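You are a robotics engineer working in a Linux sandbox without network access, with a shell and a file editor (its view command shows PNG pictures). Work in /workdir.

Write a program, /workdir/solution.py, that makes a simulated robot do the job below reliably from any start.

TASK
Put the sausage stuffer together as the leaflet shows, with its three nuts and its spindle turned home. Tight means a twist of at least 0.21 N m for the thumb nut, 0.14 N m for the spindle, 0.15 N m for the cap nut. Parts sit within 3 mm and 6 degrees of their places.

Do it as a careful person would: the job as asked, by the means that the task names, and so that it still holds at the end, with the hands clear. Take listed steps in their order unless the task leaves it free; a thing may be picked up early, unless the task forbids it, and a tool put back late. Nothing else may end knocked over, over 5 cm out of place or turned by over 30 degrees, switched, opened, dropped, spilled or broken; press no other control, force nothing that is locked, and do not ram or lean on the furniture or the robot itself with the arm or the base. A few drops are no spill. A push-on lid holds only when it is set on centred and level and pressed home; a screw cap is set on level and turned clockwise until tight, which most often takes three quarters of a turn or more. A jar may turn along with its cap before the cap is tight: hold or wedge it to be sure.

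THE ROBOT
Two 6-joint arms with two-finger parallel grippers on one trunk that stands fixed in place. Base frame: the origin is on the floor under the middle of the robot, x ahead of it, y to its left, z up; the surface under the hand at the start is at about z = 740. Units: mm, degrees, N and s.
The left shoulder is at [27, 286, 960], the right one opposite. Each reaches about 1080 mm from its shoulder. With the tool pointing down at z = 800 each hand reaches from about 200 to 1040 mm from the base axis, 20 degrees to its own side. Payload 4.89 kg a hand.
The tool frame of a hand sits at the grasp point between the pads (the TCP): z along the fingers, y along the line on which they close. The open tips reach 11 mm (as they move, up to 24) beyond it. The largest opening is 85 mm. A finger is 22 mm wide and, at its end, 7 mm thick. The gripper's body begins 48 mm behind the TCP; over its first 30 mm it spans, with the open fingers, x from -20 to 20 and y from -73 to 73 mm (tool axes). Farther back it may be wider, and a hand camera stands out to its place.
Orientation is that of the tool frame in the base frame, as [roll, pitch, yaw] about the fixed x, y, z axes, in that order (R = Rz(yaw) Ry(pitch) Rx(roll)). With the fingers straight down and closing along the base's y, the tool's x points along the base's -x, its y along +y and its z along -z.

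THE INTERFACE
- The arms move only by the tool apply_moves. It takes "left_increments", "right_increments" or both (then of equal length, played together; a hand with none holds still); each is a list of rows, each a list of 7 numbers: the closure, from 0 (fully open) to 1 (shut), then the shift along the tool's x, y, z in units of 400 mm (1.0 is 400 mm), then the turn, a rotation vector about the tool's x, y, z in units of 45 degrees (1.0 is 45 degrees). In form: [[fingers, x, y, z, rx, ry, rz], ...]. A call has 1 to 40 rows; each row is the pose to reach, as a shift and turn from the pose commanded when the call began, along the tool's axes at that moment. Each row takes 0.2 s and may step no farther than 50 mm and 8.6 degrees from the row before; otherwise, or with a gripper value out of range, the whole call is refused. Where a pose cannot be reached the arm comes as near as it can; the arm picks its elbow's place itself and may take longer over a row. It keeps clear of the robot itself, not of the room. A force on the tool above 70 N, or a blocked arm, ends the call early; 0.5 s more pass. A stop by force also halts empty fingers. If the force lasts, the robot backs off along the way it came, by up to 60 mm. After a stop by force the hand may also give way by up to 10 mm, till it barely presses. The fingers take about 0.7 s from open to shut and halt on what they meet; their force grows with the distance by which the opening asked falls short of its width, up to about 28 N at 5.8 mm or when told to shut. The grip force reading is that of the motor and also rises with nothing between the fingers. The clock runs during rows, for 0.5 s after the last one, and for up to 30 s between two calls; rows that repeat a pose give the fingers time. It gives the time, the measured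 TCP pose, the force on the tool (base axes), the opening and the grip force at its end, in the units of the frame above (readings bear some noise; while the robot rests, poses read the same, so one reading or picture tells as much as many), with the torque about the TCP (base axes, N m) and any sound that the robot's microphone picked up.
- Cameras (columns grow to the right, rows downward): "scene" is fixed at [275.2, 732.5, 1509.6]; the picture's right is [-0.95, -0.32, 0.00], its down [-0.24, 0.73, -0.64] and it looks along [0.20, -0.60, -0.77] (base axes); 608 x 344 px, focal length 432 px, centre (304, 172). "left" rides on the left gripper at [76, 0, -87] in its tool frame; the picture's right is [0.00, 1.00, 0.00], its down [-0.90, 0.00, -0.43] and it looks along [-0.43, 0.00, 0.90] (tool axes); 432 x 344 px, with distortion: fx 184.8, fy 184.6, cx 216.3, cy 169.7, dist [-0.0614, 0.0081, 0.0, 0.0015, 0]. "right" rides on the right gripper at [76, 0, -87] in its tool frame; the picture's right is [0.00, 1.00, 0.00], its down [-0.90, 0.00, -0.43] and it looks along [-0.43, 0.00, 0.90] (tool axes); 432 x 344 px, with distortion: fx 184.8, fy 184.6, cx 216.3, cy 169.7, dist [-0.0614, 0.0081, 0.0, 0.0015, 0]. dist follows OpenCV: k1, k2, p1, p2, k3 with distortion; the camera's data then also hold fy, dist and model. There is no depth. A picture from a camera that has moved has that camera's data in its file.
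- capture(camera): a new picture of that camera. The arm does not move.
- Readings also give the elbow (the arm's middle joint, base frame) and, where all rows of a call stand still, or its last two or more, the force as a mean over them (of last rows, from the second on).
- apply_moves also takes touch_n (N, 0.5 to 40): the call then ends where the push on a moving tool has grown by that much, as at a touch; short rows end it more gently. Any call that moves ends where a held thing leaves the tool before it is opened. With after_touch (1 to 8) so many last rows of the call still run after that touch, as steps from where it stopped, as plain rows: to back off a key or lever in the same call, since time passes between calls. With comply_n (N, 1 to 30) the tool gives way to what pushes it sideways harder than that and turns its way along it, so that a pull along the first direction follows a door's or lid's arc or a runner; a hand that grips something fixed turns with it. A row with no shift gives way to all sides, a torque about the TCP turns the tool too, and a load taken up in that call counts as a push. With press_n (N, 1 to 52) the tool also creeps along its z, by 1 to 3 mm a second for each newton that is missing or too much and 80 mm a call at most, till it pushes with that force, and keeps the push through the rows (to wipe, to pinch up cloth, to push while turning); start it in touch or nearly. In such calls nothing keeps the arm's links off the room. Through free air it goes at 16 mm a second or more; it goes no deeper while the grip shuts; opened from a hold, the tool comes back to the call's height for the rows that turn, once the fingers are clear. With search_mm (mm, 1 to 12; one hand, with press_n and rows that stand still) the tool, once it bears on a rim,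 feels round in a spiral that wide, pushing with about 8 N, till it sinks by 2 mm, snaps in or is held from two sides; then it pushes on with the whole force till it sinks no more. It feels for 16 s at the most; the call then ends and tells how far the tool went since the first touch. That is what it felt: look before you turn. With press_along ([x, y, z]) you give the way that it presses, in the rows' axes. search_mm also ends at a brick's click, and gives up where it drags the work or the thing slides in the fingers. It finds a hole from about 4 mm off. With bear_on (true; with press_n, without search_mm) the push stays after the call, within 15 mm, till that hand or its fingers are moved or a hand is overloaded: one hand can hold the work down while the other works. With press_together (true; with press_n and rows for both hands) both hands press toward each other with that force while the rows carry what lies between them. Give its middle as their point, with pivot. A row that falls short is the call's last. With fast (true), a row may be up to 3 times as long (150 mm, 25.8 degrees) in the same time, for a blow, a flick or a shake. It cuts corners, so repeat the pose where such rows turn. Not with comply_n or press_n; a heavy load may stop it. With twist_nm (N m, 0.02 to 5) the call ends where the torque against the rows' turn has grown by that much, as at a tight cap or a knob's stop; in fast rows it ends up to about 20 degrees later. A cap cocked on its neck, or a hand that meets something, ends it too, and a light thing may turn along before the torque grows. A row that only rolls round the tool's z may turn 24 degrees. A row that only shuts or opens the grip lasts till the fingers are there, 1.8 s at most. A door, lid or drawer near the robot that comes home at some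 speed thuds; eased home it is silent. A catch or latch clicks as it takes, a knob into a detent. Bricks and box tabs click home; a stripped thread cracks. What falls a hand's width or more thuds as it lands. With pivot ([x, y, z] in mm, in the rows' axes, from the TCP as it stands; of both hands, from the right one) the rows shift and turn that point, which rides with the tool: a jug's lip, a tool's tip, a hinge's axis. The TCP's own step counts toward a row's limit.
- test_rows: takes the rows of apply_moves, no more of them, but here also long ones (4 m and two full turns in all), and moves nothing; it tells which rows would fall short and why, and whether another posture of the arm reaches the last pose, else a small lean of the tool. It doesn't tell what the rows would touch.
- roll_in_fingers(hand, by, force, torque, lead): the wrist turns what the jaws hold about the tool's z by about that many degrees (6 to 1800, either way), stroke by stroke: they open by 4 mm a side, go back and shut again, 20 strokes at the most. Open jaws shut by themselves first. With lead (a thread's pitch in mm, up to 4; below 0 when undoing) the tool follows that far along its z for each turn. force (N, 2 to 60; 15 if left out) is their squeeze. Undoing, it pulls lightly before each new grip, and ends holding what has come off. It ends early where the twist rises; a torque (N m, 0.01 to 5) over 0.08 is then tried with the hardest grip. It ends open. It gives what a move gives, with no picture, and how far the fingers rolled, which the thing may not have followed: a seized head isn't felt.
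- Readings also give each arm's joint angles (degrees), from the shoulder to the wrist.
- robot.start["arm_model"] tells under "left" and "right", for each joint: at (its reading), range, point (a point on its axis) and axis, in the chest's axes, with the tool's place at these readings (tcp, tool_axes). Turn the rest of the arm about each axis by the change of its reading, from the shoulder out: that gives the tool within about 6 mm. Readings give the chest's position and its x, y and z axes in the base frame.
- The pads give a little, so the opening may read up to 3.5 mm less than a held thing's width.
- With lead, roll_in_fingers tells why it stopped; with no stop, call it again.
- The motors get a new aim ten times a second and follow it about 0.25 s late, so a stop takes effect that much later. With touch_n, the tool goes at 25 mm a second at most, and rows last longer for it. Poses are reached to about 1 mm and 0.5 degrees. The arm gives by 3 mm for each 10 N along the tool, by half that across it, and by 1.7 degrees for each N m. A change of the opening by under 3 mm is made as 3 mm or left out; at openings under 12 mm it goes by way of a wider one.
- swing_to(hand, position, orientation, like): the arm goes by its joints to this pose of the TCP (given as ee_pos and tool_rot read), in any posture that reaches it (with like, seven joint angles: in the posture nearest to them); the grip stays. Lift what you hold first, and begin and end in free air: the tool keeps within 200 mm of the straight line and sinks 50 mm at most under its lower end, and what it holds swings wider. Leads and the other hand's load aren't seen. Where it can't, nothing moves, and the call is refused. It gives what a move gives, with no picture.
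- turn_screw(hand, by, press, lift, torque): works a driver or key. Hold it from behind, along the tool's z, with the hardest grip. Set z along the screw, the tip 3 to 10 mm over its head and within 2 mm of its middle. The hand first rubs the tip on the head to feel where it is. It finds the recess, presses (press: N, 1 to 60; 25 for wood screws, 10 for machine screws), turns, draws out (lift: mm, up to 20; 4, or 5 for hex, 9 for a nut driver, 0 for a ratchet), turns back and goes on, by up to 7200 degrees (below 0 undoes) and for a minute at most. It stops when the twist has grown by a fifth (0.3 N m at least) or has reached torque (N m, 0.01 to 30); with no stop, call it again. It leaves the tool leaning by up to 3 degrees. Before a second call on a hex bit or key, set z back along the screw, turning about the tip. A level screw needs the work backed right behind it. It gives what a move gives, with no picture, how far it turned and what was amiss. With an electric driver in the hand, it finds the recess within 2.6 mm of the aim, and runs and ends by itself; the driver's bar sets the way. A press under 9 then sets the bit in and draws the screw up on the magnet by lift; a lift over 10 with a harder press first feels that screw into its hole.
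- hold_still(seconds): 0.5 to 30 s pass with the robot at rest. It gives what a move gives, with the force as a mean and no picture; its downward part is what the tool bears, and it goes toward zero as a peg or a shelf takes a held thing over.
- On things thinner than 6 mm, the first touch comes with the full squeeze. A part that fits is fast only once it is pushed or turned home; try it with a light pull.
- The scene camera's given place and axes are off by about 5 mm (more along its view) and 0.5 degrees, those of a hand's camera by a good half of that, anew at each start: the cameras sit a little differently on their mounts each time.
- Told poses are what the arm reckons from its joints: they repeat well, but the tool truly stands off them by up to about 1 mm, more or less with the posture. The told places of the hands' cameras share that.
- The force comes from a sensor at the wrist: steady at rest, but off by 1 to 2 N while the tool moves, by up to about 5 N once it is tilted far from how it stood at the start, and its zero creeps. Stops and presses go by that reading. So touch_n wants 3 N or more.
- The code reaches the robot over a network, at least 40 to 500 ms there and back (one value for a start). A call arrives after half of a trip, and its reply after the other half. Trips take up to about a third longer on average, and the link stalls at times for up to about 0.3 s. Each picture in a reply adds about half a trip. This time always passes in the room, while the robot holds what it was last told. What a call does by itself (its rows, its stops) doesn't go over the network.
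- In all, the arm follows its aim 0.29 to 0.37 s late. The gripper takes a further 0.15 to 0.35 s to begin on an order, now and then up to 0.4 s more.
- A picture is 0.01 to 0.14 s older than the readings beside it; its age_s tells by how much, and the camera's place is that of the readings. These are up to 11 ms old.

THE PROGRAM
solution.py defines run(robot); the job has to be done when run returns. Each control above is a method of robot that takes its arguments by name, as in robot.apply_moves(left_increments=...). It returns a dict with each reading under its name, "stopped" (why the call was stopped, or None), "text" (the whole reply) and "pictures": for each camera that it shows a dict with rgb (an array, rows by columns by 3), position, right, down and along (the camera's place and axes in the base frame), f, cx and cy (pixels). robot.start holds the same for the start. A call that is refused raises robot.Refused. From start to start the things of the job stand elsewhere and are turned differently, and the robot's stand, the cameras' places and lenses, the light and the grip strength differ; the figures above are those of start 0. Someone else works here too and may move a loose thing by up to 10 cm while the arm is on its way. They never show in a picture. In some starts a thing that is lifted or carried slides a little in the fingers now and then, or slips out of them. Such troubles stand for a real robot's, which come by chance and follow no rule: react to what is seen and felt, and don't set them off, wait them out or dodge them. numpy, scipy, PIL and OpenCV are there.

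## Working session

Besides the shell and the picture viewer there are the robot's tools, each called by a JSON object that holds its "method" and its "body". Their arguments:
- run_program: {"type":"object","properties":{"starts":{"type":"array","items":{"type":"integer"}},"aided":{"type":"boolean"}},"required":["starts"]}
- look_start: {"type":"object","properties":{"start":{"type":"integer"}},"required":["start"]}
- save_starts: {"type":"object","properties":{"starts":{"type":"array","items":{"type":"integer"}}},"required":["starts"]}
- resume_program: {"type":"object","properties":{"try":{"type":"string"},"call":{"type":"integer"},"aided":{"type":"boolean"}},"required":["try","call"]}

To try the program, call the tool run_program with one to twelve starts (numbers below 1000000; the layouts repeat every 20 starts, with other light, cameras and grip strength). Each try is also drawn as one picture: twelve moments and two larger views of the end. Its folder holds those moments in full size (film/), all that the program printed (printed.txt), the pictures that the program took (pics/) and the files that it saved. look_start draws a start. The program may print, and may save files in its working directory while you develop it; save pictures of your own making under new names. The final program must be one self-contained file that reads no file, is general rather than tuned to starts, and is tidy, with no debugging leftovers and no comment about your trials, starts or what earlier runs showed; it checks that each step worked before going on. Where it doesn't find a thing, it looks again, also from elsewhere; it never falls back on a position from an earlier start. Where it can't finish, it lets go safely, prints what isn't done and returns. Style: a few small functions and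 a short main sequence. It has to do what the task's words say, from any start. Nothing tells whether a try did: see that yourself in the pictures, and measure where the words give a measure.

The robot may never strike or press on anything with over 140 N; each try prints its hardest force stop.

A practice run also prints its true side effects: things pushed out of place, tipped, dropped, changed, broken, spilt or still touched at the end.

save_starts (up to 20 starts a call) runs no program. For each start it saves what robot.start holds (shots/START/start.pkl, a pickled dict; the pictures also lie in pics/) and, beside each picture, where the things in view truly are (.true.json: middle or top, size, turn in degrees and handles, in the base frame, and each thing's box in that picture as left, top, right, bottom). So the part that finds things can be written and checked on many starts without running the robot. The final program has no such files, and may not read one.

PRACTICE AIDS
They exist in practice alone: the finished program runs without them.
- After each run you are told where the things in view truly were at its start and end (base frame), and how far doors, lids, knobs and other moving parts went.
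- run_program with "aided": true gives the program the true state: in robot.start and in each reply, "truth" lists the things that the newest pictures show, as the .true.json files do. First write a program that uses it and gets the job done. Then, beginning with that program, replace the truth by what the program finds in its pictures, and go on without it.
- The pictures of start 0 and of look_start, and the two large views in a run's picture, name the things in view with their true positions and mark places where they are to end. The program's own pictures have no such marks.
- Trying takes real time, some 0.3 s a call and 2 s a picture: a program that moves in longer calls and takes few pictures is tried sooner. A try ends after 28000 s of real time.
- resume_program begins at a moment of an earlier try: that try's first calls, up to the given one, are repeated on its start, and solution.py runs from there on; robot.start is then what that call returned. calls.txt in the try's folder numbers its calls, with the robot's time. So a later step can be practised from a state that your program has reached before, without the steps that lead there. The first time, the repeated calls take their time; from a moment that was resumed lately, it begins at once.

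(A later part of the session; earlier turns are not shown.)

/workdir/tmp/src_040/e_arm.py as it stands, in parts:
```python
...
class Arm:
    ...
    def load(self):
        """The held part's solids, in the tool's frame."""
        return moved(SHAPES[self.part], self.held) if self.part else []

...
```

```bash
cd /workdir && sed -n 800,1144p solution.py
```

```text
        angles = np.clip([across % 180, across % 180 - 180], -150, 150)
        return [self.view(arm, place, angle) for angle in sorted(angles, key=lambda a: abs(a - arm.wrist(arm.aim)[2]))]

    def settle(self, name, pose, views):
        """Sets the pose down on what is under it, which tells the height best, and fits the rest anew."""
        skin = carry(pose, skin_of(SHAPES[name]))
        foot = skin[skin[:, 2] < skin[:, 2].min() + 1].mean(0) - Z if is_lying(pose) else place_of(pose)
        levels = [floor.pose[2, 3] + floor.half[2] for floor in self.floors()
                  if floor.distance(np.append(foot[:2], floor.pose[2, 3])) < 0]
        levels = (levels or [TABLE]) + [TABLE + ON_RAILS[2, 3]] * (name == "ring")
        drop = min(np.array(levels) - foot[2], key=abs)
        if name == "tube" or drop < -9:
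            return pose
        tilt = 2 if is_lying(pose) and name != "clip" else 1e-3
        return fit(SHAPES[name], shift(Z * drop) @ pose, views, [3, 3, 1e-3, tilt, tilt, 3])[0]

    def locate(self, name):
        """The exact pose of a loose part, and the arm on its side."""
        if name not in dict(self.loose):
            raise Failed(f"the {name} wasn't found")
        _, guess = self.loose.pop([found for found, _ in self.loose].index(name))
        for _ in range(3):
            middle = middle_of(moved(SHAPES[name], guess))
            arm = self.arms[int(middle[1] < self.arms[0].stand[1, 3])]
            self.park(self.other(arm))
            arm.fingers(85)
            views = self.close_views(arm, name, guess)
            for view in views if name == "spindle" else ():
                view.dim_highlights()
            found = [(sure, np.linalg.norm(middle_of(moved(SHAPES[name], pose)) - middle), pose)
                     for sure, pose in recognise(name, views, middle[:2] + [[-170], [170]], self.stuffer(arm))]
            sure, off, pose = max(found, key=lambda entry: entry[0] / (1 + entry[1] / 250))
            if sure < 0.02:
                break
            if off < 20 and abs(pose[:3, 2] @ guess[:3, 2]) > 0.85:
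                return arm, self.settle(name, pose, views)
            guess = pose
        self.misses.append((name, guess))
        raise Failed(f"the {name} isn't where it was seen")


# ---------------------------------------------------------------- taking a part

def best_stance(arm, poses, width, opening, things):
    """The cost and the pose that is clearest of the things, easiest on the arm, and hasn't failed before."""
    hand = skin_of(hand_solids(opening) + finger_solids(width)[::3])

    def cost(pose):
        lean, _, angle = arm.wrist(pose)
        crowding = sum(max(8 - gap.min(), 0) ** 2 / 8 + 2 * np.maximum(2 - gap, 0).sum()
                       for gap in distances(carry(pose, hand), things))
        overreach = max(abs(angle) - 160, 0) + max(-arm.room(pose), 0)
        failures = sum(apart(pose, failed)[0] < 5 and abs(pose[:3, 1] @ failed[:3, 1]) > 0.9 for failed in arm.failed)
        return crowding + np.linalg.norm(lean) / 3 + (angle / 120) ** 2 + 5 * overreach + 12 * failures

    return min(((cost(pose), pose) for pose in poses), key=lambda entry: entry[0])


def seat_stance(bench, arm, name, seat, grip, width):
    poses = stances(name, arm.stand @ seat, dipped(name, grip))
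    return best_stance(arm, poses, width, min(width + 14, 85), bench.stuffer(arm))


def choose_grip(bench, arm, name, pose, seat):
    """The part's width, and the jaws' opening and tool's pose that suit both its place and its seat.

    The tool is tilted only where the part lies too near the shoulder for an upright one.
    """
    plans = []
    for tilt in (0, -15, 15):
        width, options = grips(name, is_lying(pose), tilt)
        for rank, grip in enumerate(options):
            depth = place_of(grip) @ grip[:3, 2]
            later = seat_stance(bench, arm, name, seat, grip, width)[0] if is_lying(seat) == is_lying(pose) else 0
            for play in (8, 5, 2.5):
                opening = min(width + 2 * play, 85)
                cost, tool = best_stance(arm, stances(name, pose, grip), width, opening, bench.obstacles(arm))
                plans.append((cost + later + 0.6 * rank - 2 * depth + 20 / play, opening, tool))
        _, opening, tool = min(plans, key=lambda plan: plan[0])
        if not tilt and arm.room(tool) > 5:
            break
    return width, opening, tool


def grasp(arm, name, pose, tool, width):
    """Goes round the part, sees that it is still there, and shuts the fingers on it."""
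    arm.approach(tool)
    seen, quality = fit(SHAPES[name], pose, [arm.look()], [2, 2, 0.5, 0.3, 0.3, 2], axes=tool)
    if quality < 0.25 or apart(seen, pose)[0] > 5:
        raise Failed(f"the {name} has been moved")
    missed = place_of(inverse(arm.pose) @ tool) * [1, 0, 1]
    arm.fingers(width - 9)
    if abs(arm.opening - width) > 2.2:
        arm.let_go()
        raise Failed(f"the fingers didn't get the {name}")
    arm.part, arm.held, arm.width = name, shift(missed) @ inverse(tool) @ pose, arm.opening


def measure_held(arm):
    """Looks whether the held part has slid or swung between the pads, and notes where it is now.

    One picture tells little of a shift along the line of sight, and nothing of the clip, which it shows edge-on.
    """
    view = arm.look()
    if arm.part != "clip":
        pads = shift(Z * (tip_reach(arm.width) - 6))
        slides = (0, 0, 0), (6, 0, 0), (-6, 0, 0), (0, 6, 0), (5, 5, 0), (-5, 5, 0), (0, 0, 11), (0, 0, -11)
        starts = [arm.pose @ pads @ shift(x, 0, z) @ turn(Y * swung) @ inverse(pads) @ arm.held
                  for x, z, swung in slides]
        pose, quality = best_fit(SHAPES[arm.part], starts, [view], [3, 0.3, 3, 0.3, 3, 0.3], axes=arm.pose)
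        now, before = (carry(each, middle_of(SHAPES[arm.part])) for each in (pose, starts[0]))
        across = np.linalg.norm(np.cross(now - before, unit(now - place_of(view.camera()))))
        if quality > 0.35 and (across > 1.7 or apart(pose, starts[0])[1] > 3):
            arm.held = inverse(arm.pose) @ pose
    return view


def hand_over(bench, giver):
    """Passes a part that is held from its side to the other hand, which takes it from its end."""
    taker, name = bench.other(giver), giver.part
    width, (grip, *_) = grips(name, False)
    pose = shift(450, 0, TABLE + 310) @ turn(X * -45 * taker.sign) @ shift(-place_of(grip))
    bench.travel(giver, giver.over([450, 100 * giver.sign, TABLE + 300]))
    measure_held(giver)
    giver.move(stances(name, pose, inverse(giver.held))[0], rest=3)
    pose = giver.pose @ giver.held
    giving_hand = moved(hand_solids(giver.opening + 20), giver.pose)
    tool = best_stance(taker, stances(name, pose, grip), width, 60, giving_hand)[1]
    taker.move(tool @ shift(Z * -140))
    views = []
    for back, spin in ((70, 50), (30, -50)):
        taker.approach(tool @ shift(Z * -back) @ turn(Z * spin))
        views.append(taker.look())
    starts = [shift(giver.pose[:3, :3] @ slid) @ pose for slid in (Z * 0, X * 6, X * -6, Z * 5, Z * -5)]
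    seen, _ = best_fit(SHAPES[name], starts, views, [3] * 6, moved(finger_solids(giver.opening), giver.pose))
    tool = min(stances(name, seen, grip), key=lambda stance: np.linalg.norm(turn_of(inverse(tool) @ stance)))
    taker.move(tool @ shift(Z * -30))
    taker.fingers(width + 16)
    grasp(taker, name, seen, tool, width)
    giver.let_go(10)
    giver.move(giver.aim @ shift(Z * -70))
    bench.park(giver)
    return taker


def pick_up(bench, arm, name, pose, seat):
    """Takes a part from where it lies so that it can go to its seat; gives the arm that holds it."""
    width, opening, tool = choose_grip(bench, arm, name, pose, seat)
    bench.descend(arm, tool)
    arm.fingers(opening)
    arm.failed.append(tool)
    grasp(arm, name, pose, tool, width)
    arm.failed.clear()
    if apart(pose, arm.stand @ seat)[0] < 35:
        arm.slide((arm.stand @ seat)[:3, 2] * 40)
    else:
        arm.vacated = tool
    bench.rise(arm)
    return hand_over(bench, arm) if is_lying(pose) and not is_lying(seat) else arm


def clear_hands(bench):
    """Draws the empty hands back, and sets what a hand holds down at the place that it last vacated."""
    for arm in sorted(bench.arms, key=lambda arm: bool(arm.part)):
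        if arm.part:
            bench.travel(arm, arm.vacated)
            arm.slide(Z * (TABLE - arm.aim[2, 3]), touch_n=4)
            arm.let_go()
        if arm.pose[2, 2] > -0.85:
            arm.move(arm.aim @ shift(Z * -50))
        bench.park(arm)


# ---------------------------------------------------------------- putting it on

def line_up(bench, arm, seat, depth, aside):
    """Brings the held part to just before the way into its seat; gives the tool's pose for the seated part.

    `aside` shifts that pose the way in which the part can slide between the pads.
    """
    def plan():
        goal = seat_stance(bench, arm, arm.part, seat, inverse(arm.held), arm.width)[1]
        out = (arm.stand @ seat)[:3, 2]
        goal = shift(np.cross(goal[:3, 1], out) * aside) @ goal
        return goal, shift(out * (depth + 12)) @ goal

    bench.travel(arm, plan()[1])
    if not bench.stand_in_place(arm, measure_held(arm), 2.5):
        bench.measure_stand(arm, bench.overview(arm))
    for _ in range(4):
        held, (goal, before) = arm.held, plan()
        if np.linalg.norm(turn_of(inverse(arm.aim) @ goal)) > 12 or np.linalg.norm((before - arm.aim)[:2, 3]) > 15:
            bench.travel(arm, before)
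        arm.approach(before)
        measure_held(arm)
        if arm.held is held:
            return goal
    raise Failed(f"the {arm.part} keeps sliding in the fingers")


def push_in(arm, goal, way, search):
    """Pushes the held part toward the goal, feeling round if it meets a rim; tells whether it went in."""
    def short():
        return (place_of(goal) - place_of(arm.pose)) @ way

    arm.slide(way * (short() + 8), touch_n=5)
    if short() > 2:
        arm.press(way, 8, [arm.aim] * 12)
    if search and short() > 2:
        if "sank" not in arm.press(way, 9, search_mm=search) and short() > 2:
            return False
        arm.slide(way * (short() + 8), touch_n=5)
    return short() < 9


def lay_in_ring(arm, goal):
    """Dips the ring into the cup, pushes it to the far wall, lets go, and sweeps in what may be left on the rim."""
    inward = unit((place_of(goal @ arm.held) - place_of(goal)) * [1, 1, 0])
    arm.move(shift(-inward - Z * 15) @ goal, touch_n=4)
    arm.slide(inward * 3.5 + Z * 0.5, touch_n=3.5)
    arm.let_go()
    arm.slide(inward * 14, touch_n=3.5)


def catch_thread(arm):
    """Gives the held part its first third of a turn; tells whether it then withstands a light pull."""
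    axis = arm.pose @ arm.held
    arm.press(-Z, 4, [axis @ turn(Z * -angle) @ inverse(axis) @ arm.aim for angle in range(8, 121, 8)])
    return not arm.slide(Z * 5, touch_n=4)


def tighten(arm, name, seat, left):
    """Screws a part down to its seat till it is tight; `left` is about how many degrees that takes.

    If the pads slip on the part once it is home, a smaller margin over the twist has to do.
    """
    pitch, tight = THREADS[name]
    grip = grips(name, False)[1][0]
    while left > -2000:
        arm.move(arm.over(carry(seat, place_of(grip)) + Z * pitch * max(left, 0) / 360), rest=2)
        rolled, stopped = arm.roll(1800, pitch, tight + (0.075 if left > 0 else 0.035))
        left -= max(rolled, 200)
        if stopped and "torque asked" in stopped and left < 600:
            return
    raise Failed(f"the {name} doesn't get tight")


def put_on(bench, arm, seat, depth):
    """Puts the held part into its seat, screws it home if it has a thread, and lets go of it."""
    name, threaded = arm.part, arm.part in THREADS
    start = seat @ shift(Z * THREADS[name][0] * THREAD_TURNS) if threaded else seat
    bench.top = max(bench.top, skin_of(moved(SHAPES[name], start))[:, 2].max())
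    for aside, search in ((0, 0 if threaded else 3), (0, 4), (5, 4), (-5, 4)):
        goal = line_up(bench, arm, start, depth, aside)
        way = -(arm.stand @ seat)[:3, 2]
        if name == "ring":
            return lay_in_ring(arm, goal)
        if push_in(arm, goal, way, search):
            if not threaded:
                arm.press(way, 10)
                return arm.let_go()
            if catch_thread(arm):
                arm.let_go()
                return tighten(arm, name, arm.stand @ seat, THREAD_TURNS * 360 - 120)
        arm.slide(-way * (depth + 12))
    raise Failed(f"the {name} doesn't go into its seat")


def is_seated(pose, seat):
    off, tilt = apart(pose, seat)
    return off < 3.5 and tilt < 5


def find_at_seat(bench, arm, name, seat, just_put):
    """The part's pose if it is seen in or just before its seat, else None; looks from one side after another."""
    def seen():
        if just_put:
            return quality > 0.3
        return quality > 0.42 and max(tint(name, pose, view, stuffer) for view in views) > 0.09

    stuffer, spread = bench.stuffer(arm), [2, 2, 3, 3, 3, 1]
    if just_put:
        arm.move(shift(Z * 60) @ arm.aim, rest=3)
    skin = carry(seat, skin_of(SHAPES[name]))
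    place = np.append(skin.mean(0)[:2], skin[:, 2].max() + 70)
    views = [arm.look() if just_put else bench.view(arm, place, 0)]
    for angle in (-100, 100, None):
        pose, quality = fit(SHAPES[name], seat, views, spread, stuffer, axes=seat)
        if seen() and is_seated(pose, seat):
            return pose
        if angle:
            views.append(bench.view(arm, place, angle))
    starts = [seat @ shift(Z * out) for out in range(0, 31, 6)]
    pose, quality = best_fit(SHAPES[name], starts, views, [5, 5, 4, 8, 8, 3], stuffer, seat)
    return pose if seen() else None


def recover(bench, name, seat):
    """After a mishap, looks whether the part is at its seat, and screws it home if it is on its thread."""
    clear_hands(bench)
    arm = bench.arms[0]
    seat = arm.stand @ seat
    pose = find_at_seat(bench, arm, name, seat, False)
    if pose is not None and name in THREADS and np.linalg.norm((pose - seat)[:2, 3]) < 4:
        arm.fingers(END_GRIPS[name][0] + 14)
        tighten(arm, name, seat, max(pose[2, 3] - seat[2, 3], 0) / THREADS[name][0] * 360)
        pose = find_at_seat(bench, arm, name, seat, True)
    return arm, pose


def assemble(bench, name, seat, depth):
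    """One step of the leaflet; after a mishap it goes on from wherever the part is then."""
    bench.top = skin_of(bench.built)[:, 2].max()
    for attempt in range(6):
        try:
            arm, pose = recover(bench, name, seat) if attempt and bench.loose else (None, None)
            if pose is None:
                if attempt or not bench.loose:
                    bench.survey()
                arm, pose = bench.locate(name)
            if not is_seated(pose, arm.stand @ seat):
                arm = pick_up(bench, arm, name, pose, seat)
                put_on(bench, arm, seat, depth)
                pose = find_at_seat(bench, arm, name, arm.stand @ seat, True)
            if pose is not None and is_seated(pose, arm.stand @ seat):
                bench.built += moved(SHAPES[name], seat)
                return bench.wanted.remove(name)
            print(f"the {name} isn't in its seat")
        except Failed as mishap:
            print(mishap)
    raise Failed(f"the {name} can't be put on")


def run(robot):
    bench = Bench(robot)
    try:
        for name, seat, depth in STEPS:
            assemble(bench, name, seat, depth)
        print("The sausage stuffer is put together.")
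    except (Failed, robot.Refused) as reason:
        print(f"Stopped: {reason}. Not put on: {', '.join(bench.wanted)}.")
    try:
        clear_hands(bench)
    except (Failed, robot.Refused) as reason:
        print(f"The hands may not be clear: {reason}.")
```

```bash
cd /workdir && python - <<'E'
from glob import glob
from PIL import Image, ImageDraw
M=Image.new('RGB',(432*4,344*3))
for i,s in enumerate(range(112,124)):
    f=sorted(glob(f'runs/040_start{s}/pics/*.png'))[-1]
    im=Image.open(f).convert('RGB'); ImageDraw.Draw(im).text((4,4),f'{s} {f.split("/")[-1]}',fill=(255,255,0))
    M.paste(im,(432*(i%4),344*(i//4)))
M.save('tmp/m040.png')
E
ls runs/040_start116; head -c 1500 runs/040_start116/calls.txt; cat runs/040_start116/printed.txt; cat runs/040_start123/printed.txt
```

```text
calls.txt
film
film.png
pics
printed.txt
solution.py
1 1.2 s apply_moves
2 4.1 s apply_moves
3 6.8 s apply_moves
4 7.2 s capture
5 10.0 s apply_moves
6 10.4 s capture
7 13.3 s apply_moves
8 13.7 s capture
9 16.5 s apply_moves
10 16.9 s capture
11 23.0 s apply_moves
12 24.2 s apply_moves
13 25.9 s apply_moves
14 26.3 s capture
15 30.8 s apply_moves
16 31.3 s capture
17 35.8 s apply_moves
18 36.1 s capture
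19 38.7 s apply_moves
20 43.3 s apply_moves
21 45.4 s apply_moves
22 48.2 s apply_moves
23 48.6 s capture
24 51.4 s apply_moves
25 51.8 s capture
26 54.8 s apply_moves
27 55.1 s capture
28 58.0 s apply_moves
29 58.3 s capture
30 65.5 s apply_moves
31 66.6 s apply_moves
32 68.4 s apply_moves
33 68.8 s capture
34 73.3 s apply_moves
35 73.8 s capture
36 78.3 s apply_moves
37 78.7 s capture
38 110.2 s apply_moves
39 112.8 s apply_moves
40 117.7 s apply_moves
41 119.5 s apply_moves
42 119.9 s capture
43 124.7 s apply_moves
44 127.3 s apply_moves
45 127.7 s capture
46 140.5 s apply_moves
47 145.8 s apply_moves
48 147.9 s apply_moves
49 152.2 s apply_moves
50 153.8 s apply_moves
51 154.1 s capture
52 156.3 s apply_moves
53 158.6 s apply_moves
54 163.2 s apply_moves
55 167.8 s apply_moves
56 171.2 s apply_moves
57 171.6 s capture
58 181.0 s apply_moves
59 182.6 s apply_moves
60 184.2 s apply_moves
61 185.8 s apply_moves
62 186.2 s capture
63 188.5 s apply_moves
64 191.9 s apply_moves
65 209.9 s apply_moves
66 211.3 s apply_moves
67 212.9 s apply_moves
68 215.2 s apply_moves
69 217.2 s apply_moves
70 217.8 s capture
71 220.2 s apply_movthe barrel slipped out of the fingers
the spindle doesn't go into its seat
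The sausage stuffer is put together.
something is in the right hand's way
The sausage stuffer is put together.
```

View /workdir/tmp/m040.png

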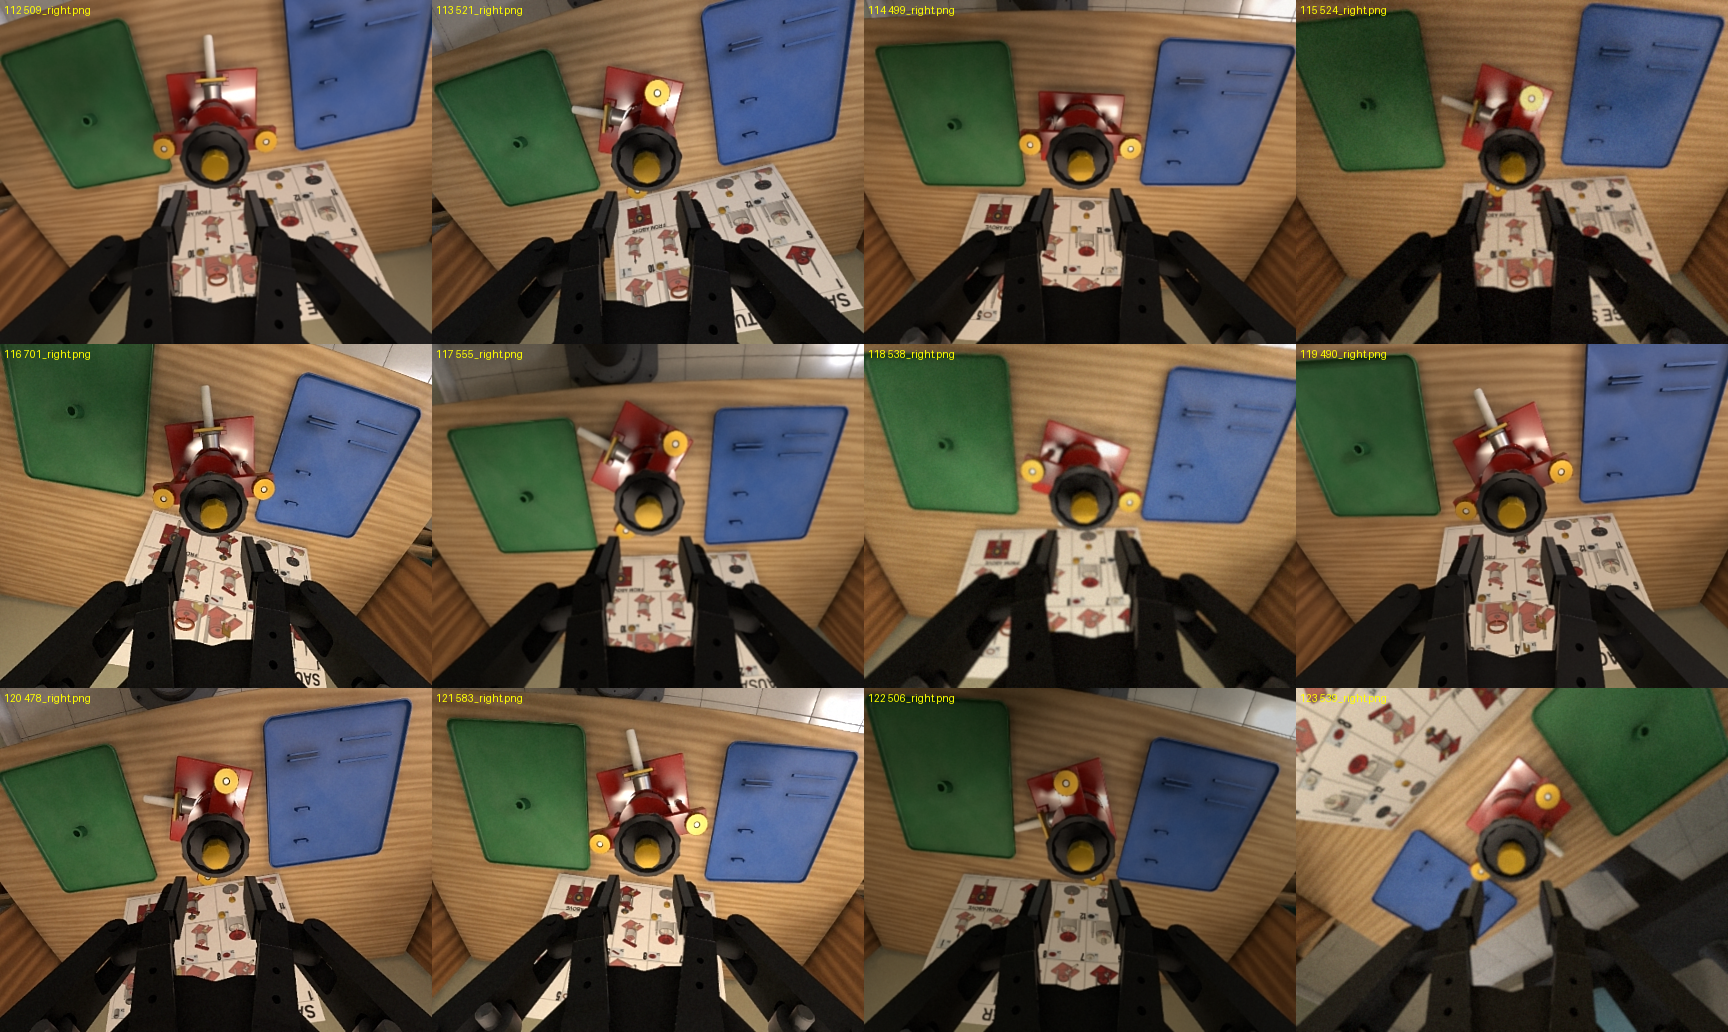

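View /workdir/runs/040_start116/film.png

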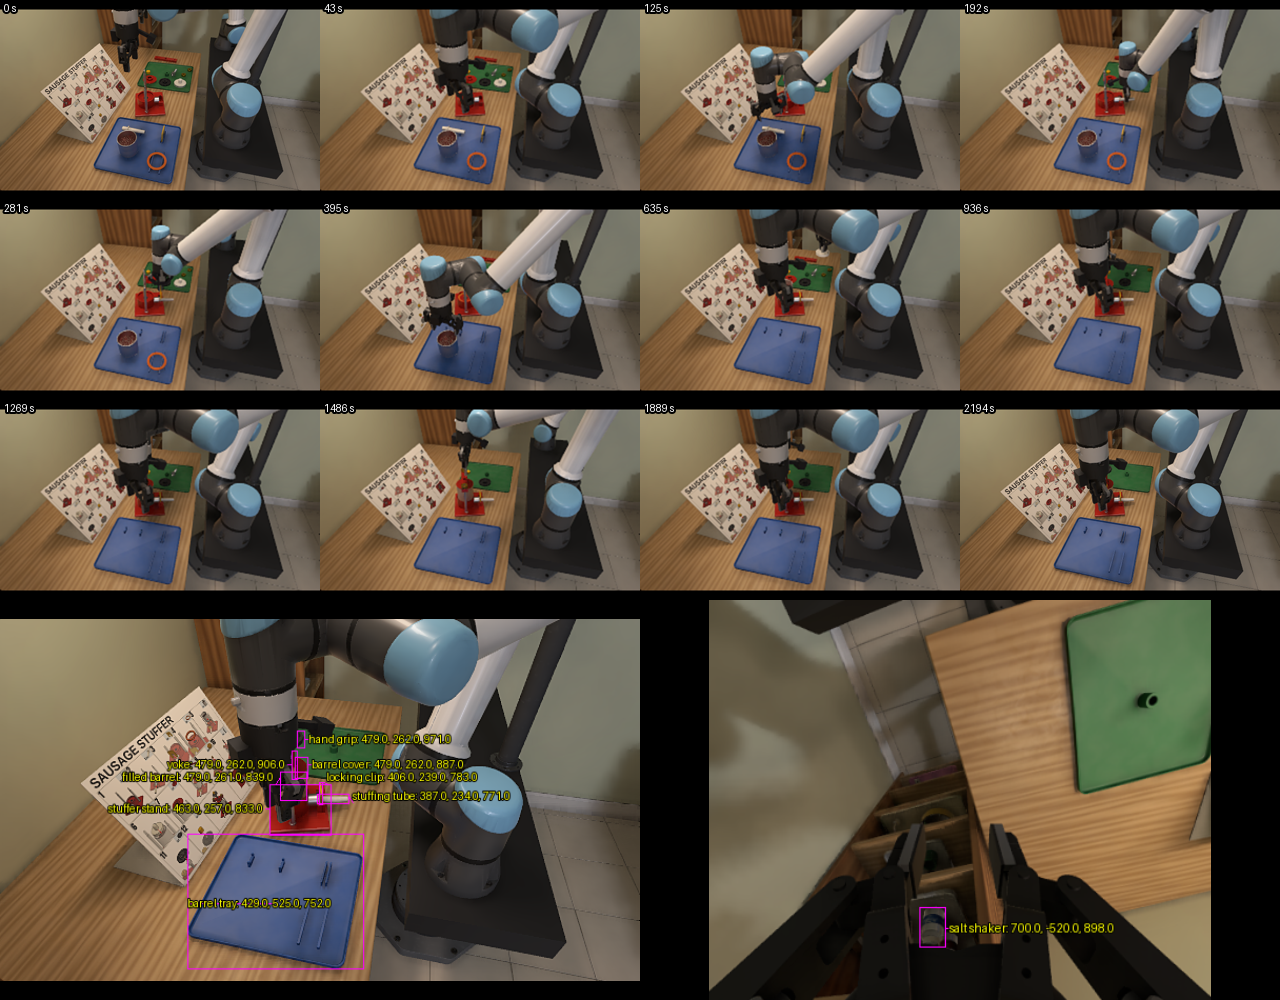

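```bash
cd /workdir && python - <<'E'
from glob import glob
import json
from PIL import Image, ImageDraw
for s in (116,123):
    fs=sorted(glob(f'runs/040_start{s}/pics/*.png'))
    out=[]
    for f in fs:
        j=json.load(open(f[:-4]+'.json'))
        p=j.get('position')
        out.append(f"{f.split('/')[-1][:-4]}:{[round(v) for v in p]}".replace(' ',''))
    print(s,len(fs)); print(' '.join(out))
E
```

```text
116 137
000_left:[403,404,1176] 000_right:[517,-164,1131] 000_scene:[243,982,1459] 005_right:[309,-222,1117] 007_right:[483,-221,1117] 010_right:[483,-2,1117] 012_right:[308,-2,1116] 017_right:[434,317,1059] 020_right:[430,200,1058] 022_right:[547,217,1059] 029_left:[309,499,1116] 032_left:[483,500,1116] 035_left:[485,279,1117] 037_left:[309,279,1116] 042_left:[497,334,1058] 045_left:[404,264,1059] 047_left:[489,185,1059] 055_left:[488,383,950] 059_left:[487,536,951] 067_left:[550,438,865] 075_left:[415,242,1070] 081_left:[416,240,875] 091_left:[458,262,933] 098_left:[302,520,964] 102_left:[390,395,964] 110_left:[347,382,898] 116_left:[382,312,1103] 122_left:[382,311,947] 131_left:[378,317,961] 138_left:[284,629,947] 141_left:[407,539,946] 150_left:[269,549,859] 155_left:[401,269,1062] 158_left:[400,268,932] 165_left:[406,284,973] 171_left:[431,613,967] 175_left:[520,489,968] 181_left:[412,507,899] 189_left:[402,265,1037] 191_left:[496,334,1037] 195_left:[486,184,1038] 200_right:[265,-240,1117] 202_right:[441,-240,1117] 204_right:[442,-19,1116] 206_right:[266,-20,1117] 211_left:[266,482,1117] 213_left:[441,481,1116] 215_left:[441,261,1117] 217_left:[265,261,1116] 223_left:[446,633,968] 226_left:[537,509,967] 232_left:[430,526,898] 236_left:[405,278,1106] 241_left:[405,276,970] 248_left:[404,276,1008] 250_left:[496,334,1037] 253_left:[487,184,1037] 261_right:[271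,97,947] 264_right:[380,-10,946] 271_right:[275,-13,875] 276_right:[425,203,1081] 280_right:[426,204,1025] 285_right:[426,204,1040] 292_right:[473,106,947] 295_right:[557,-22,947] 302_right:[454,-3,866] 307_right:[426,203,1074] 310_right:[427,204,1016] 315_right:[427,204,1053] 320_right:[455,-149,947] 324_right:[478,-300,947] 331_right:[391,-221,854] 335_right:[500,187,1064] 340_right:[501,190,1060] 347_right:[501,188,1076] 352_right:[363,-111,947] 355_right:[269,8,947] 363_right:[254,-96,858] 368_right:[446,141,1073] 373_right:[446,140,1052] 387_right:[422,207,1089] 392_right:[242,-53,947] 395_right:[325,-182,947] 402_right:[207,-118,857] 408_right:[412,260,1075] 413_right:[411,261,1056] 421_right:[412,261,1077] 426_right:[412,261,1056] 439_right:[386,310,1088] 444_right:[301,-47,948] 447_right:[454,-63,946] 454_right:[366,-155,848] 458_right:[380,-132,1128] 467_left:[469,162,1109] 472_left:[375,86,1128] 479_left:[402,105,1059] 487_left:[401,259,1194] 492_left:[402,260,1096] 498_left:[401,261,1192] 504_left:[401,261,1096] 511_left:[406,262,1191] 516_left:[399,260,1092] 523_left:[390,260,1188] 529_left:[391,260,1093] 543_left:[402,265,1144] 545_left:[496,335,1144] 548_left:[486,183,1144] 553_right:[366,-204,1123] 555_right:[541,-206,1122] 558_right:[542,18,1123] 561_right:[366,15,1122] 566_left:[366,517,1122] 569_left:[541,516,1123] 571_left:[540,297,1123] 573_left:[366,298,1122] 579_left:[459,631,947] 582_left:[594,558,947] 588_left:[471,508,856] 592_left:[381,130,1142] 599_right:[374,-100,1172] 604_right:[445,-138,1079] 611_right:[389,-92,1080] 619_right:[426,203,1195] 622_right:[426,204,1095] 635_right:[405,240,1122] 640_right:[370,107,947] 643_right:[468,-11,946] 650_right:[362,-4,848] 654_right:[426,203,1117] 657_right:[426,203,1105] 663_right:[425,202,1122] 668_right:[512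,35,946] 671_right:[579,-101,947] 679_right:[476,-64,859] 684_right:[426,204,1142] 689_right:[426,204,1115] 701_right:[404,244,1155]
123 110
000_left:[489,308,1096] 000_right:[451,-195,1175] 000_scene:[210,-555,1371] 005_right:[311,-220,1117] 007_right:[485,-220,1117] 010_right:[485,0,1117] 012_right:[311,0,1116] 017_right:[588,260,1059] 020_right:[564,146,1059] 022_right:[681,142,1059] 029_left:[311,500,1117] 032_left:[484,501,1117] 034_left:[485,280,1116] 037_left:[310,281,1116] 042_left:[648,263,1058] 045_left:[547,204,1059] 047_left:[623,116,1058] 054_left:[716,376,949] 058_left:[567,396,949] 067_left:[640,466,863] 072_left:[558,184,1070] 078_left:[557,184,875] 084_left:[596,189,935] 091_left:[467,495,964] 095_left:[515,350,964] 103_left:[499,346,897] 109_left:[537,258,1101] 115_left:[537,258,946] 120_left:[537,258,962] 127_left:[433,609,947] 131_left:[520,484,946] 137_left:[402,504,858] 142_left:[545,213,1062] 145_left:[547,213,932] 152_left:[555,226,974] 158_left:[554,590,967] 162_left:[619,454,967] 170_left:[514,491,898] 174_left:[552,222,1105] 180_left:[551,221,968] 185_left:[551,220,1008] 187_left:[648,263,1038] 191_left:[623,116,1038] 198_right:[517,-78,948] 202_right:[437,53,947] 209_right:[410,-50,876] 214_right:[564,144,1083] 217_right:[563,144,1026] 222_right:[563,145,1038] 229_right:[638,54,948] 232_right:[697,-87,947] 238_right:[598,-48,866] 242_right:[562,146,1071] 247_right:[563,144,1015] 253_right:[562,144,1051] 258_right:[603,-101,946] 261_right:[631,-253,946] 271_left:[546,205,1070] 273_left:[648,264,1070] 277_left:[623,115,1070] 281_right:[268,-238,1117] 283_right:[443,-238,1116] 285_right:[443,-18,1117] 287_right:[268,-18,1117] 291_left:[266,482,1117] 293_left:[442,482,1116] 296_left:[442,263,1116] 298_left:[268,262,1117] 305_right:[613,-230,947] 308_right:[576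,-81,947] 316_right:[517,-153,858] 320_right:[635,116,1064] 325_right:[634,116,1051] 330_right:[634,116,1065] 336_right:[527,-185,947] 339_right:[473,-42,946] 346_right:[428,-137,858] 352_right:[568,85,1073] 357_right:[568,85,1052] 370_right:[560,151,1088] 375_right:[485,-130,947] 378_right:[514,-280,946] 385_right:[499,-280,857] 391_right:[559,206,1072] 394_right:[558,204,1052] 407_right:[550,216,1088] 412_right:[447,-157,947] 415_right:[407,-8,946] 422_right:[326,-84,871] 426_right:[381,-131,1128] 434_left:[446,165,1105] 437_left:[377,70,1143] 443_left:[388,93,1075] 451_left:[548,206,1195] 454_left:[548,206,1097] 467_left:[575,251,1125] 473_right:[604,-77,947] 476_right:[535,59,947] 483_right:[504,-47,848] 487_right:[562,143,1117] 492_right:[563,142,1104] 497_right:[562,142,1119] 503_right:[614,-44,946] 506_right:[656,-192,946] 511_right:[562,-143,859] 516_right:[563,144,1142] 521_right:[563,143,1116] 533_right:[545,188,1154] 536_right:[587,258,1153] 539_right:[680,141,1151]
```

```bash
cd /workdir && python - <<'E'
from glob import glob
from PIL import Image, ImageDraw
L=[(116,n) for n in ('181_left','223_left','479_left','492_left','504_left','516_left','529_left','579_left','592_left','622_right')]+[(123,n) for n in ('258_right','261_right','283_right','305_right','308_right','316_right')]
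M=Image.new('RGB',(432*4,344*4))
for i,(s,n) in enumerate(L):
    im=Image.open(f'runs/040_start{s}/pics/{n}.png').convert('RGB'); ImageDraw.Draw(im).text((4,4),f'{s} {n}',fill=(255,255,0))
    M.paste(im,(432*(i%4),344*(i//4)))
M.save('tmp/m040b.png')
E
sed -n 160,178p runs/040_start116/calls.txt; sed -n 232,245p runs/040_start123/calls.txt
```

```text
160 439.8 s apply_moves
161 440.2 s capture
162 442.6 s apply_moves
163 443.8 s apply_moves
164 447.2 s apply_moves
165 449.6 s apply_moves
166 450.0 s capture
167 452.8 s apply_moves
168 453.2 s capture
169 456.2 s apply_moves
170 456.5 s capture
171 459.2 s apply_moves
172 459.6 s capture
173 461.8 s apply_moves
174 465.3 s apply_moves
175 468.7 s apply_moves
176 469.0 s capture
177 471.8 s apply_moves
178 472.1 s capture
232 543.7 s apply_moves
233 543.9 s capture
234 548.1 s apply_moves
235 548.2 s capture
236 553.0 s apply_moves
237 555.9 s apply_moves
238 556.0 s capture
239 558.8 s apply_moves
240 562.6 s apply_moves
241 564.9 s apply_moves
242 565.1 s capture
243 567.6 s apply_moves
244 567.8 s capture
245 570.5 s apply_moves
```

View /workdir/tmp/m040b.png

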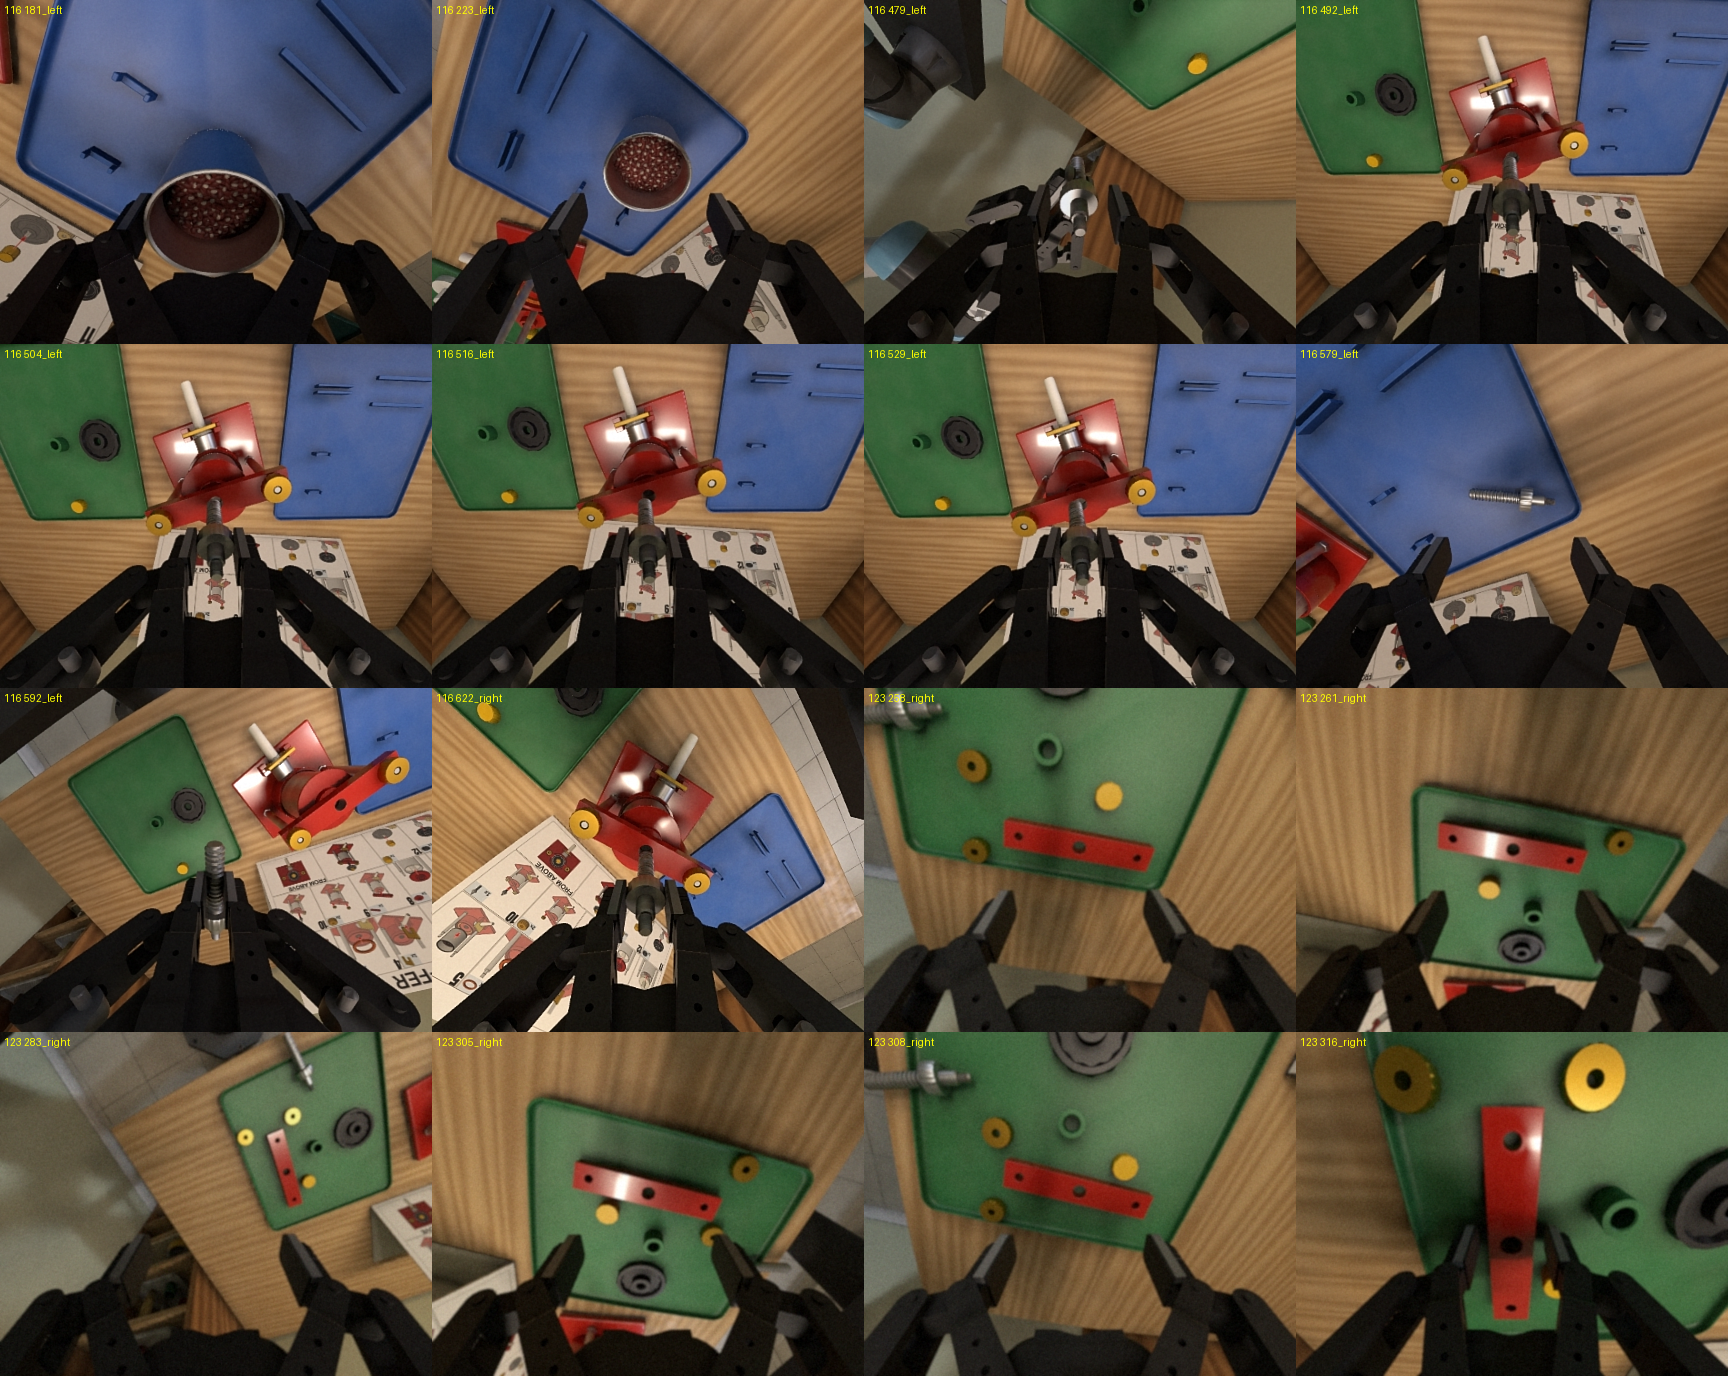

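```bash
cd /workdir && cat build.sh; ls dev tmp | head -100; cat dev/harness.py; cat dev/t1.py; ls runs/040_start116/pics | tail -5; cat runs/040_start116/pics/492_left.json
```

```text
#!/bin/bash
# build.sh [dev files...]
cd /workdir; cat src/*.py > solution.py; for f in "$@"; do cat dev/$f.py >> solution.py; done; python3 -m py_compile solution.py
dev:
base0.py
ds.py
ef.py
harness.py
log.py
off.py
sv.py
t1.py
t2.py
t3.py
t4.py
t5.py
tl.py
vt.py

tmp:
a.png
all.pkl
all0.png
all1.png
b.png
c.png
cands.pkl
cs.py
e1.py
e2.py
e3.py
e4.py
e5.py
e6.py
ed.py
f_all.py
f_hg.py
f_hg2.py
first_old.pkl
held.pkl
ls.py
m040.png
m040b.png
m1.py
m19.npy
m2.py
m3.py
m4.py
m5.py
m6.py
mk.py
o1
o1.txt
o2
o2.txt
o3.txt
sp.py
sp2.py
sp3.py
sp4.py
sp5.py
src_019
src_023
src_026
src_028
src_033
src_034
src_040
t_abs.py
t_all.py
t_bias.py
t_cs.py
t_grip.py
t_held.py
t_held2.py
t_held3.py
t_held4.py
t_heldlog.py
t_rec.py
t_rec2.py
t_sp.py
tr.py
v_hg.py
x19.npy
# ======== development harness
import pickle, glob, os, sys, time as _t
np.set_printoptions(precision=2, suppress=True, linewidth=160)
_N=[0]; _ROBOT=[None]; _TRUTH={}
NAMES={'stand':'stuffer stand','tube':'stuffing tube','clip':'locking clip','ring':'sealing ring','barrel':'filled barrel','cover':'barrel cover'}
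def true(name,k=0):
    return _TRUTH[NAMES.get(name,name)][k]
def _note(r):
    got={}
    for t in r.get('truth') or []: got.setdefault(t['name'],[]).append(t)
    _TRUTH.update(got)
class Spy:
    def __init__(s,robot): s.r=robot; s.start=robot.start; s.Refused=robot.Refused; s.n=0; s.t=0; _note(robot.start)
    def __getattr__(s,name):
        f=getattr(s.r,name)
        def g(**kw):
            r=f(**kw); s.n+=1; s.t=r.get('time_s',s.t); _note(r)
            extra={k:(np.round(v,2).tolist() if isinstance(v,(list,float)) else v) for k,v in kw.items() if not k.endswith('increments')}
            side=kw.get('hand') or ('left' if 'left_increments' in kw else 'right')
            if name not in('capture','test_rows') and (r['stopped'] or set(extra)-{'touch_n'}):
                known=('time_s','left_','right_','chest','left joints','right joints','truth')
                txt=' | '.join(l for l in r['text'].split('\n') if l and not l.startswith(known))
                txt=txt.replace('the force on the tool changed by as much as was asked; the commanded pose now lies on the row\'s line, as far along as the tool got','touch'); extra.pop('press_along',0)
                print(f"    #{s.n} {name[:5]} {side} {extra} p={r[side+'_ee_pos']} f={r[side+'_contact_force']} t={r[side+'_wrist_torque']} w={r[side+'_width']} :: {txt}")
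            else:
                for l in r.get('text','').split('\n'):
                    if 'sound' in l or 'heard' in l: print(f'  #{s.n}',l)
            return r
        return g
def overlay(view,solids,others=(),s=3):
    pts,_,w=visible_edges(view,solids,others)
    uv=view.pixels(pts) if len(pts) else np.array([[216,170.]])
    c=(uv.min(0)+uv.max(0))/2; h=int(np.clip((uv.max(0)-uv.min(0)).max()/2+12,50,170)); s=420/(2*h)
    M=np.array([[-s,0,210+s*c[0]],[0,-s,210+s*c[1]]])
    im=cv2.warpAffine(view.rgb,M,(420,420),flags=cv2.INTER_CUBIC); im=np.clip(255*(im/255.)**0.7,0,255).astype(np.uint8)
    for p,k in zip(uv@M[:,:2].T+M[:,2],w): cv2.circle(im,(int(p[0]*16),int(p[1]*16)),14,(0,255,255) if k>.5 else (255,0,255),-1,cv2.LINE_AA,4)
    return im
def show(label,view,solids,others=(),pose=None):
    im=overlay(view,solids,others); _N[0]+=1
    cv2.putText(im,'%d %s'%(_N[0],label),(3,14),0,0.5,(255,255,0),1); cv2.imwrite('d%03d.png'%_N[0],im[:,:,::-1])
    pickle.dump(dict(label=label,pose=pose,view={k:v for k,v in view.__dict__.items() if k in('rgb','tool','mount','focal','centre','lens')},hand=[h.__dict__ for h in view.hand],solids=[h.__dict__ for h in solids],others=[h.__dict__ for h in others]),open('d%03d.pkl'%_N[0],'wb'))
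def ps(pose): return '%s %s'%(np.round(place_of(pose),1),np.round(Rotation.from_matrix(pose[:3,:3]).as_euler('xyz',degrees=True),1))
def shot(robot,cam,name):
    cv2.imwrite(name+'.png',robot.capture(camera=cam)['pictures'][cam]['rgb'][:,:,::-1])
def run(robot):
    arm=Arm(robot,'right'); arm.closure=1-arm.opening/85
    p0=arm.over([514.1,54.1,941.0])
    def direct(dz):
        arm.move(shift(Z*dz)@p0,rest=2); arm.fingers(0); out=[]
        for k in range(10):
            a=arm.aim; rows=[[1,0,0,0,0,0,i*2/45] for i in (1,2,3)]
            r=arm.read(robot.apply_moves(right_increments=rows)); out.append(r['right_wrist_torque'][2])
        print('direct dz',dz,out,'grip',r['right_finger_force'],'w',r['right_width']); arm.fingers(44)
    for force,torque in ((22,0.3),(22,0.26),(30,0.3),(30,0.26),(30,0.24)):
        arm.move(p0,rest=2)
        r=robot.roll_in_fingers(hand='right',by=600,lead=0.1,torque=torque,force=force); arm.read(r); arm.closure=1-arm.opening/85
        print(force,torque,r['time_s'],r['fingers rolled'],r['strokes'],r['stopped'],[l for l in r['text'].split('\n') if 'sound' in l or 'heard' in l])
    for dz in (0,3,-2): direct(dz)
    arm.move(shift(Z*50)@p0,rest=2)
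    print([(t['centre'],t['yaw']) for t in robot.capture(camera='right')['truth'] if t['name']=='thumb nut'])
684_right.png
689_right.json
689_right.png
701_right.json
701_right.png
{"position": [401.8, 260.3, 1095.6], "right": [0.0088, 1.0, 0.0058], "down": [0.9006, -0.0105, 0.4345], "along": [0.4345, 0.0015, -0.9006], "f": 184.8, "cx": 216.3, "cy": 169.7, "fy": 184.6, "dist": [-0.0614, 0.0081, 0.0, 0.0015, 0], "model": "radial", "age_s": 0.037}
```

```bash
cd /workdir && awk '{printf "%s:%s:%s ", $1,$2,substr($4,1,4)}' runs/040_start116/calls.txt | tr ' ' '\n' | sed -n 405,500p | tr '\n' ' '
```

```text
405:1313.6:appl 406:1315.8:appl 407:1319.2:appl 408:1319.5:capt 409:1324.2:appl 410:1329.0:appl 411:1330.2:appl 412:1334.0:appl 413:1335.7:appl 414:1337.2:appl 415:1338.9:appl 416:1339.2:capt 417:1343.0:appl 418:1344.6:appl 419:1346.1:appl 420:1347.8:appl 421:1348.1:capt 422:1350.8:appl 423:1352.9:appl 424:1355.1:appl 425:1356.7:appl 426:1358.3:appl 427:1360.0:appl 428:1360.4:capt 429:1362.6:appl 430:1364.6:appl 431:1366.0:appl 432:1370.8:appl 433:1372.6:appl 434:1374.4:appl 435:1378.7:appl 436:1379.0:capt 437:1385.1:appl 438:1386.8:appl 439:1388.3:appl 440:1390.0:appl 441:1390.3:capt 442:1392.6:appl 443:1396.0:appl 444:1397.2:appl 445:1399.2:appl 446:1401.0:appl 447:1401.3:capt 448:1407.4:appl 449:1409.0:appl 450:1410.6:appl 451:1412.2:appl 452:1412.6:capt 453:1414.8:appl 454:1418.2:appl 455:1435.4:appl 456:1436.6:appl 457:1438.6:appl 458:1440.4:appl 459:1440.8:capt 460:1446.4:appl 461:1448.0:appl 462:1449.6:appl 463:1451.2:appl 464:1451.7:capt 465:1453.8:appl 466:1457.2:appl 467:1474.5:appl 468:1475.7:appl 469:1477.5:appl 470:1479.5:appl 471:1479.8:capt 472:1485.5:appl 473:1487.1:appl 474:1488.7:appl 475:1490.3:appl 476:1490.7:capt 477:1492.9:appl 478:1496.4:appl 479:1513.6:appl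 480:1514.8:appl 481:1516.4:appl 482:1519.6:appl 483:1532.1:appl 484:1534.0:appl 485:1536.4:appl 486:1538.5:appl 487:1541.9:appl 488:1543.1:appl 489:1544.9:appl 490:1545.4:capt 491:1549.8:appl 492:1550.2:capt 493:1555.0:appl 494:1558.0:appl 495:1558.3:capt 496:1561.1:appl 497:1564.6:appl 498:1567.5:appl 499:1567.8:capt 500:1570.6:appl 
```

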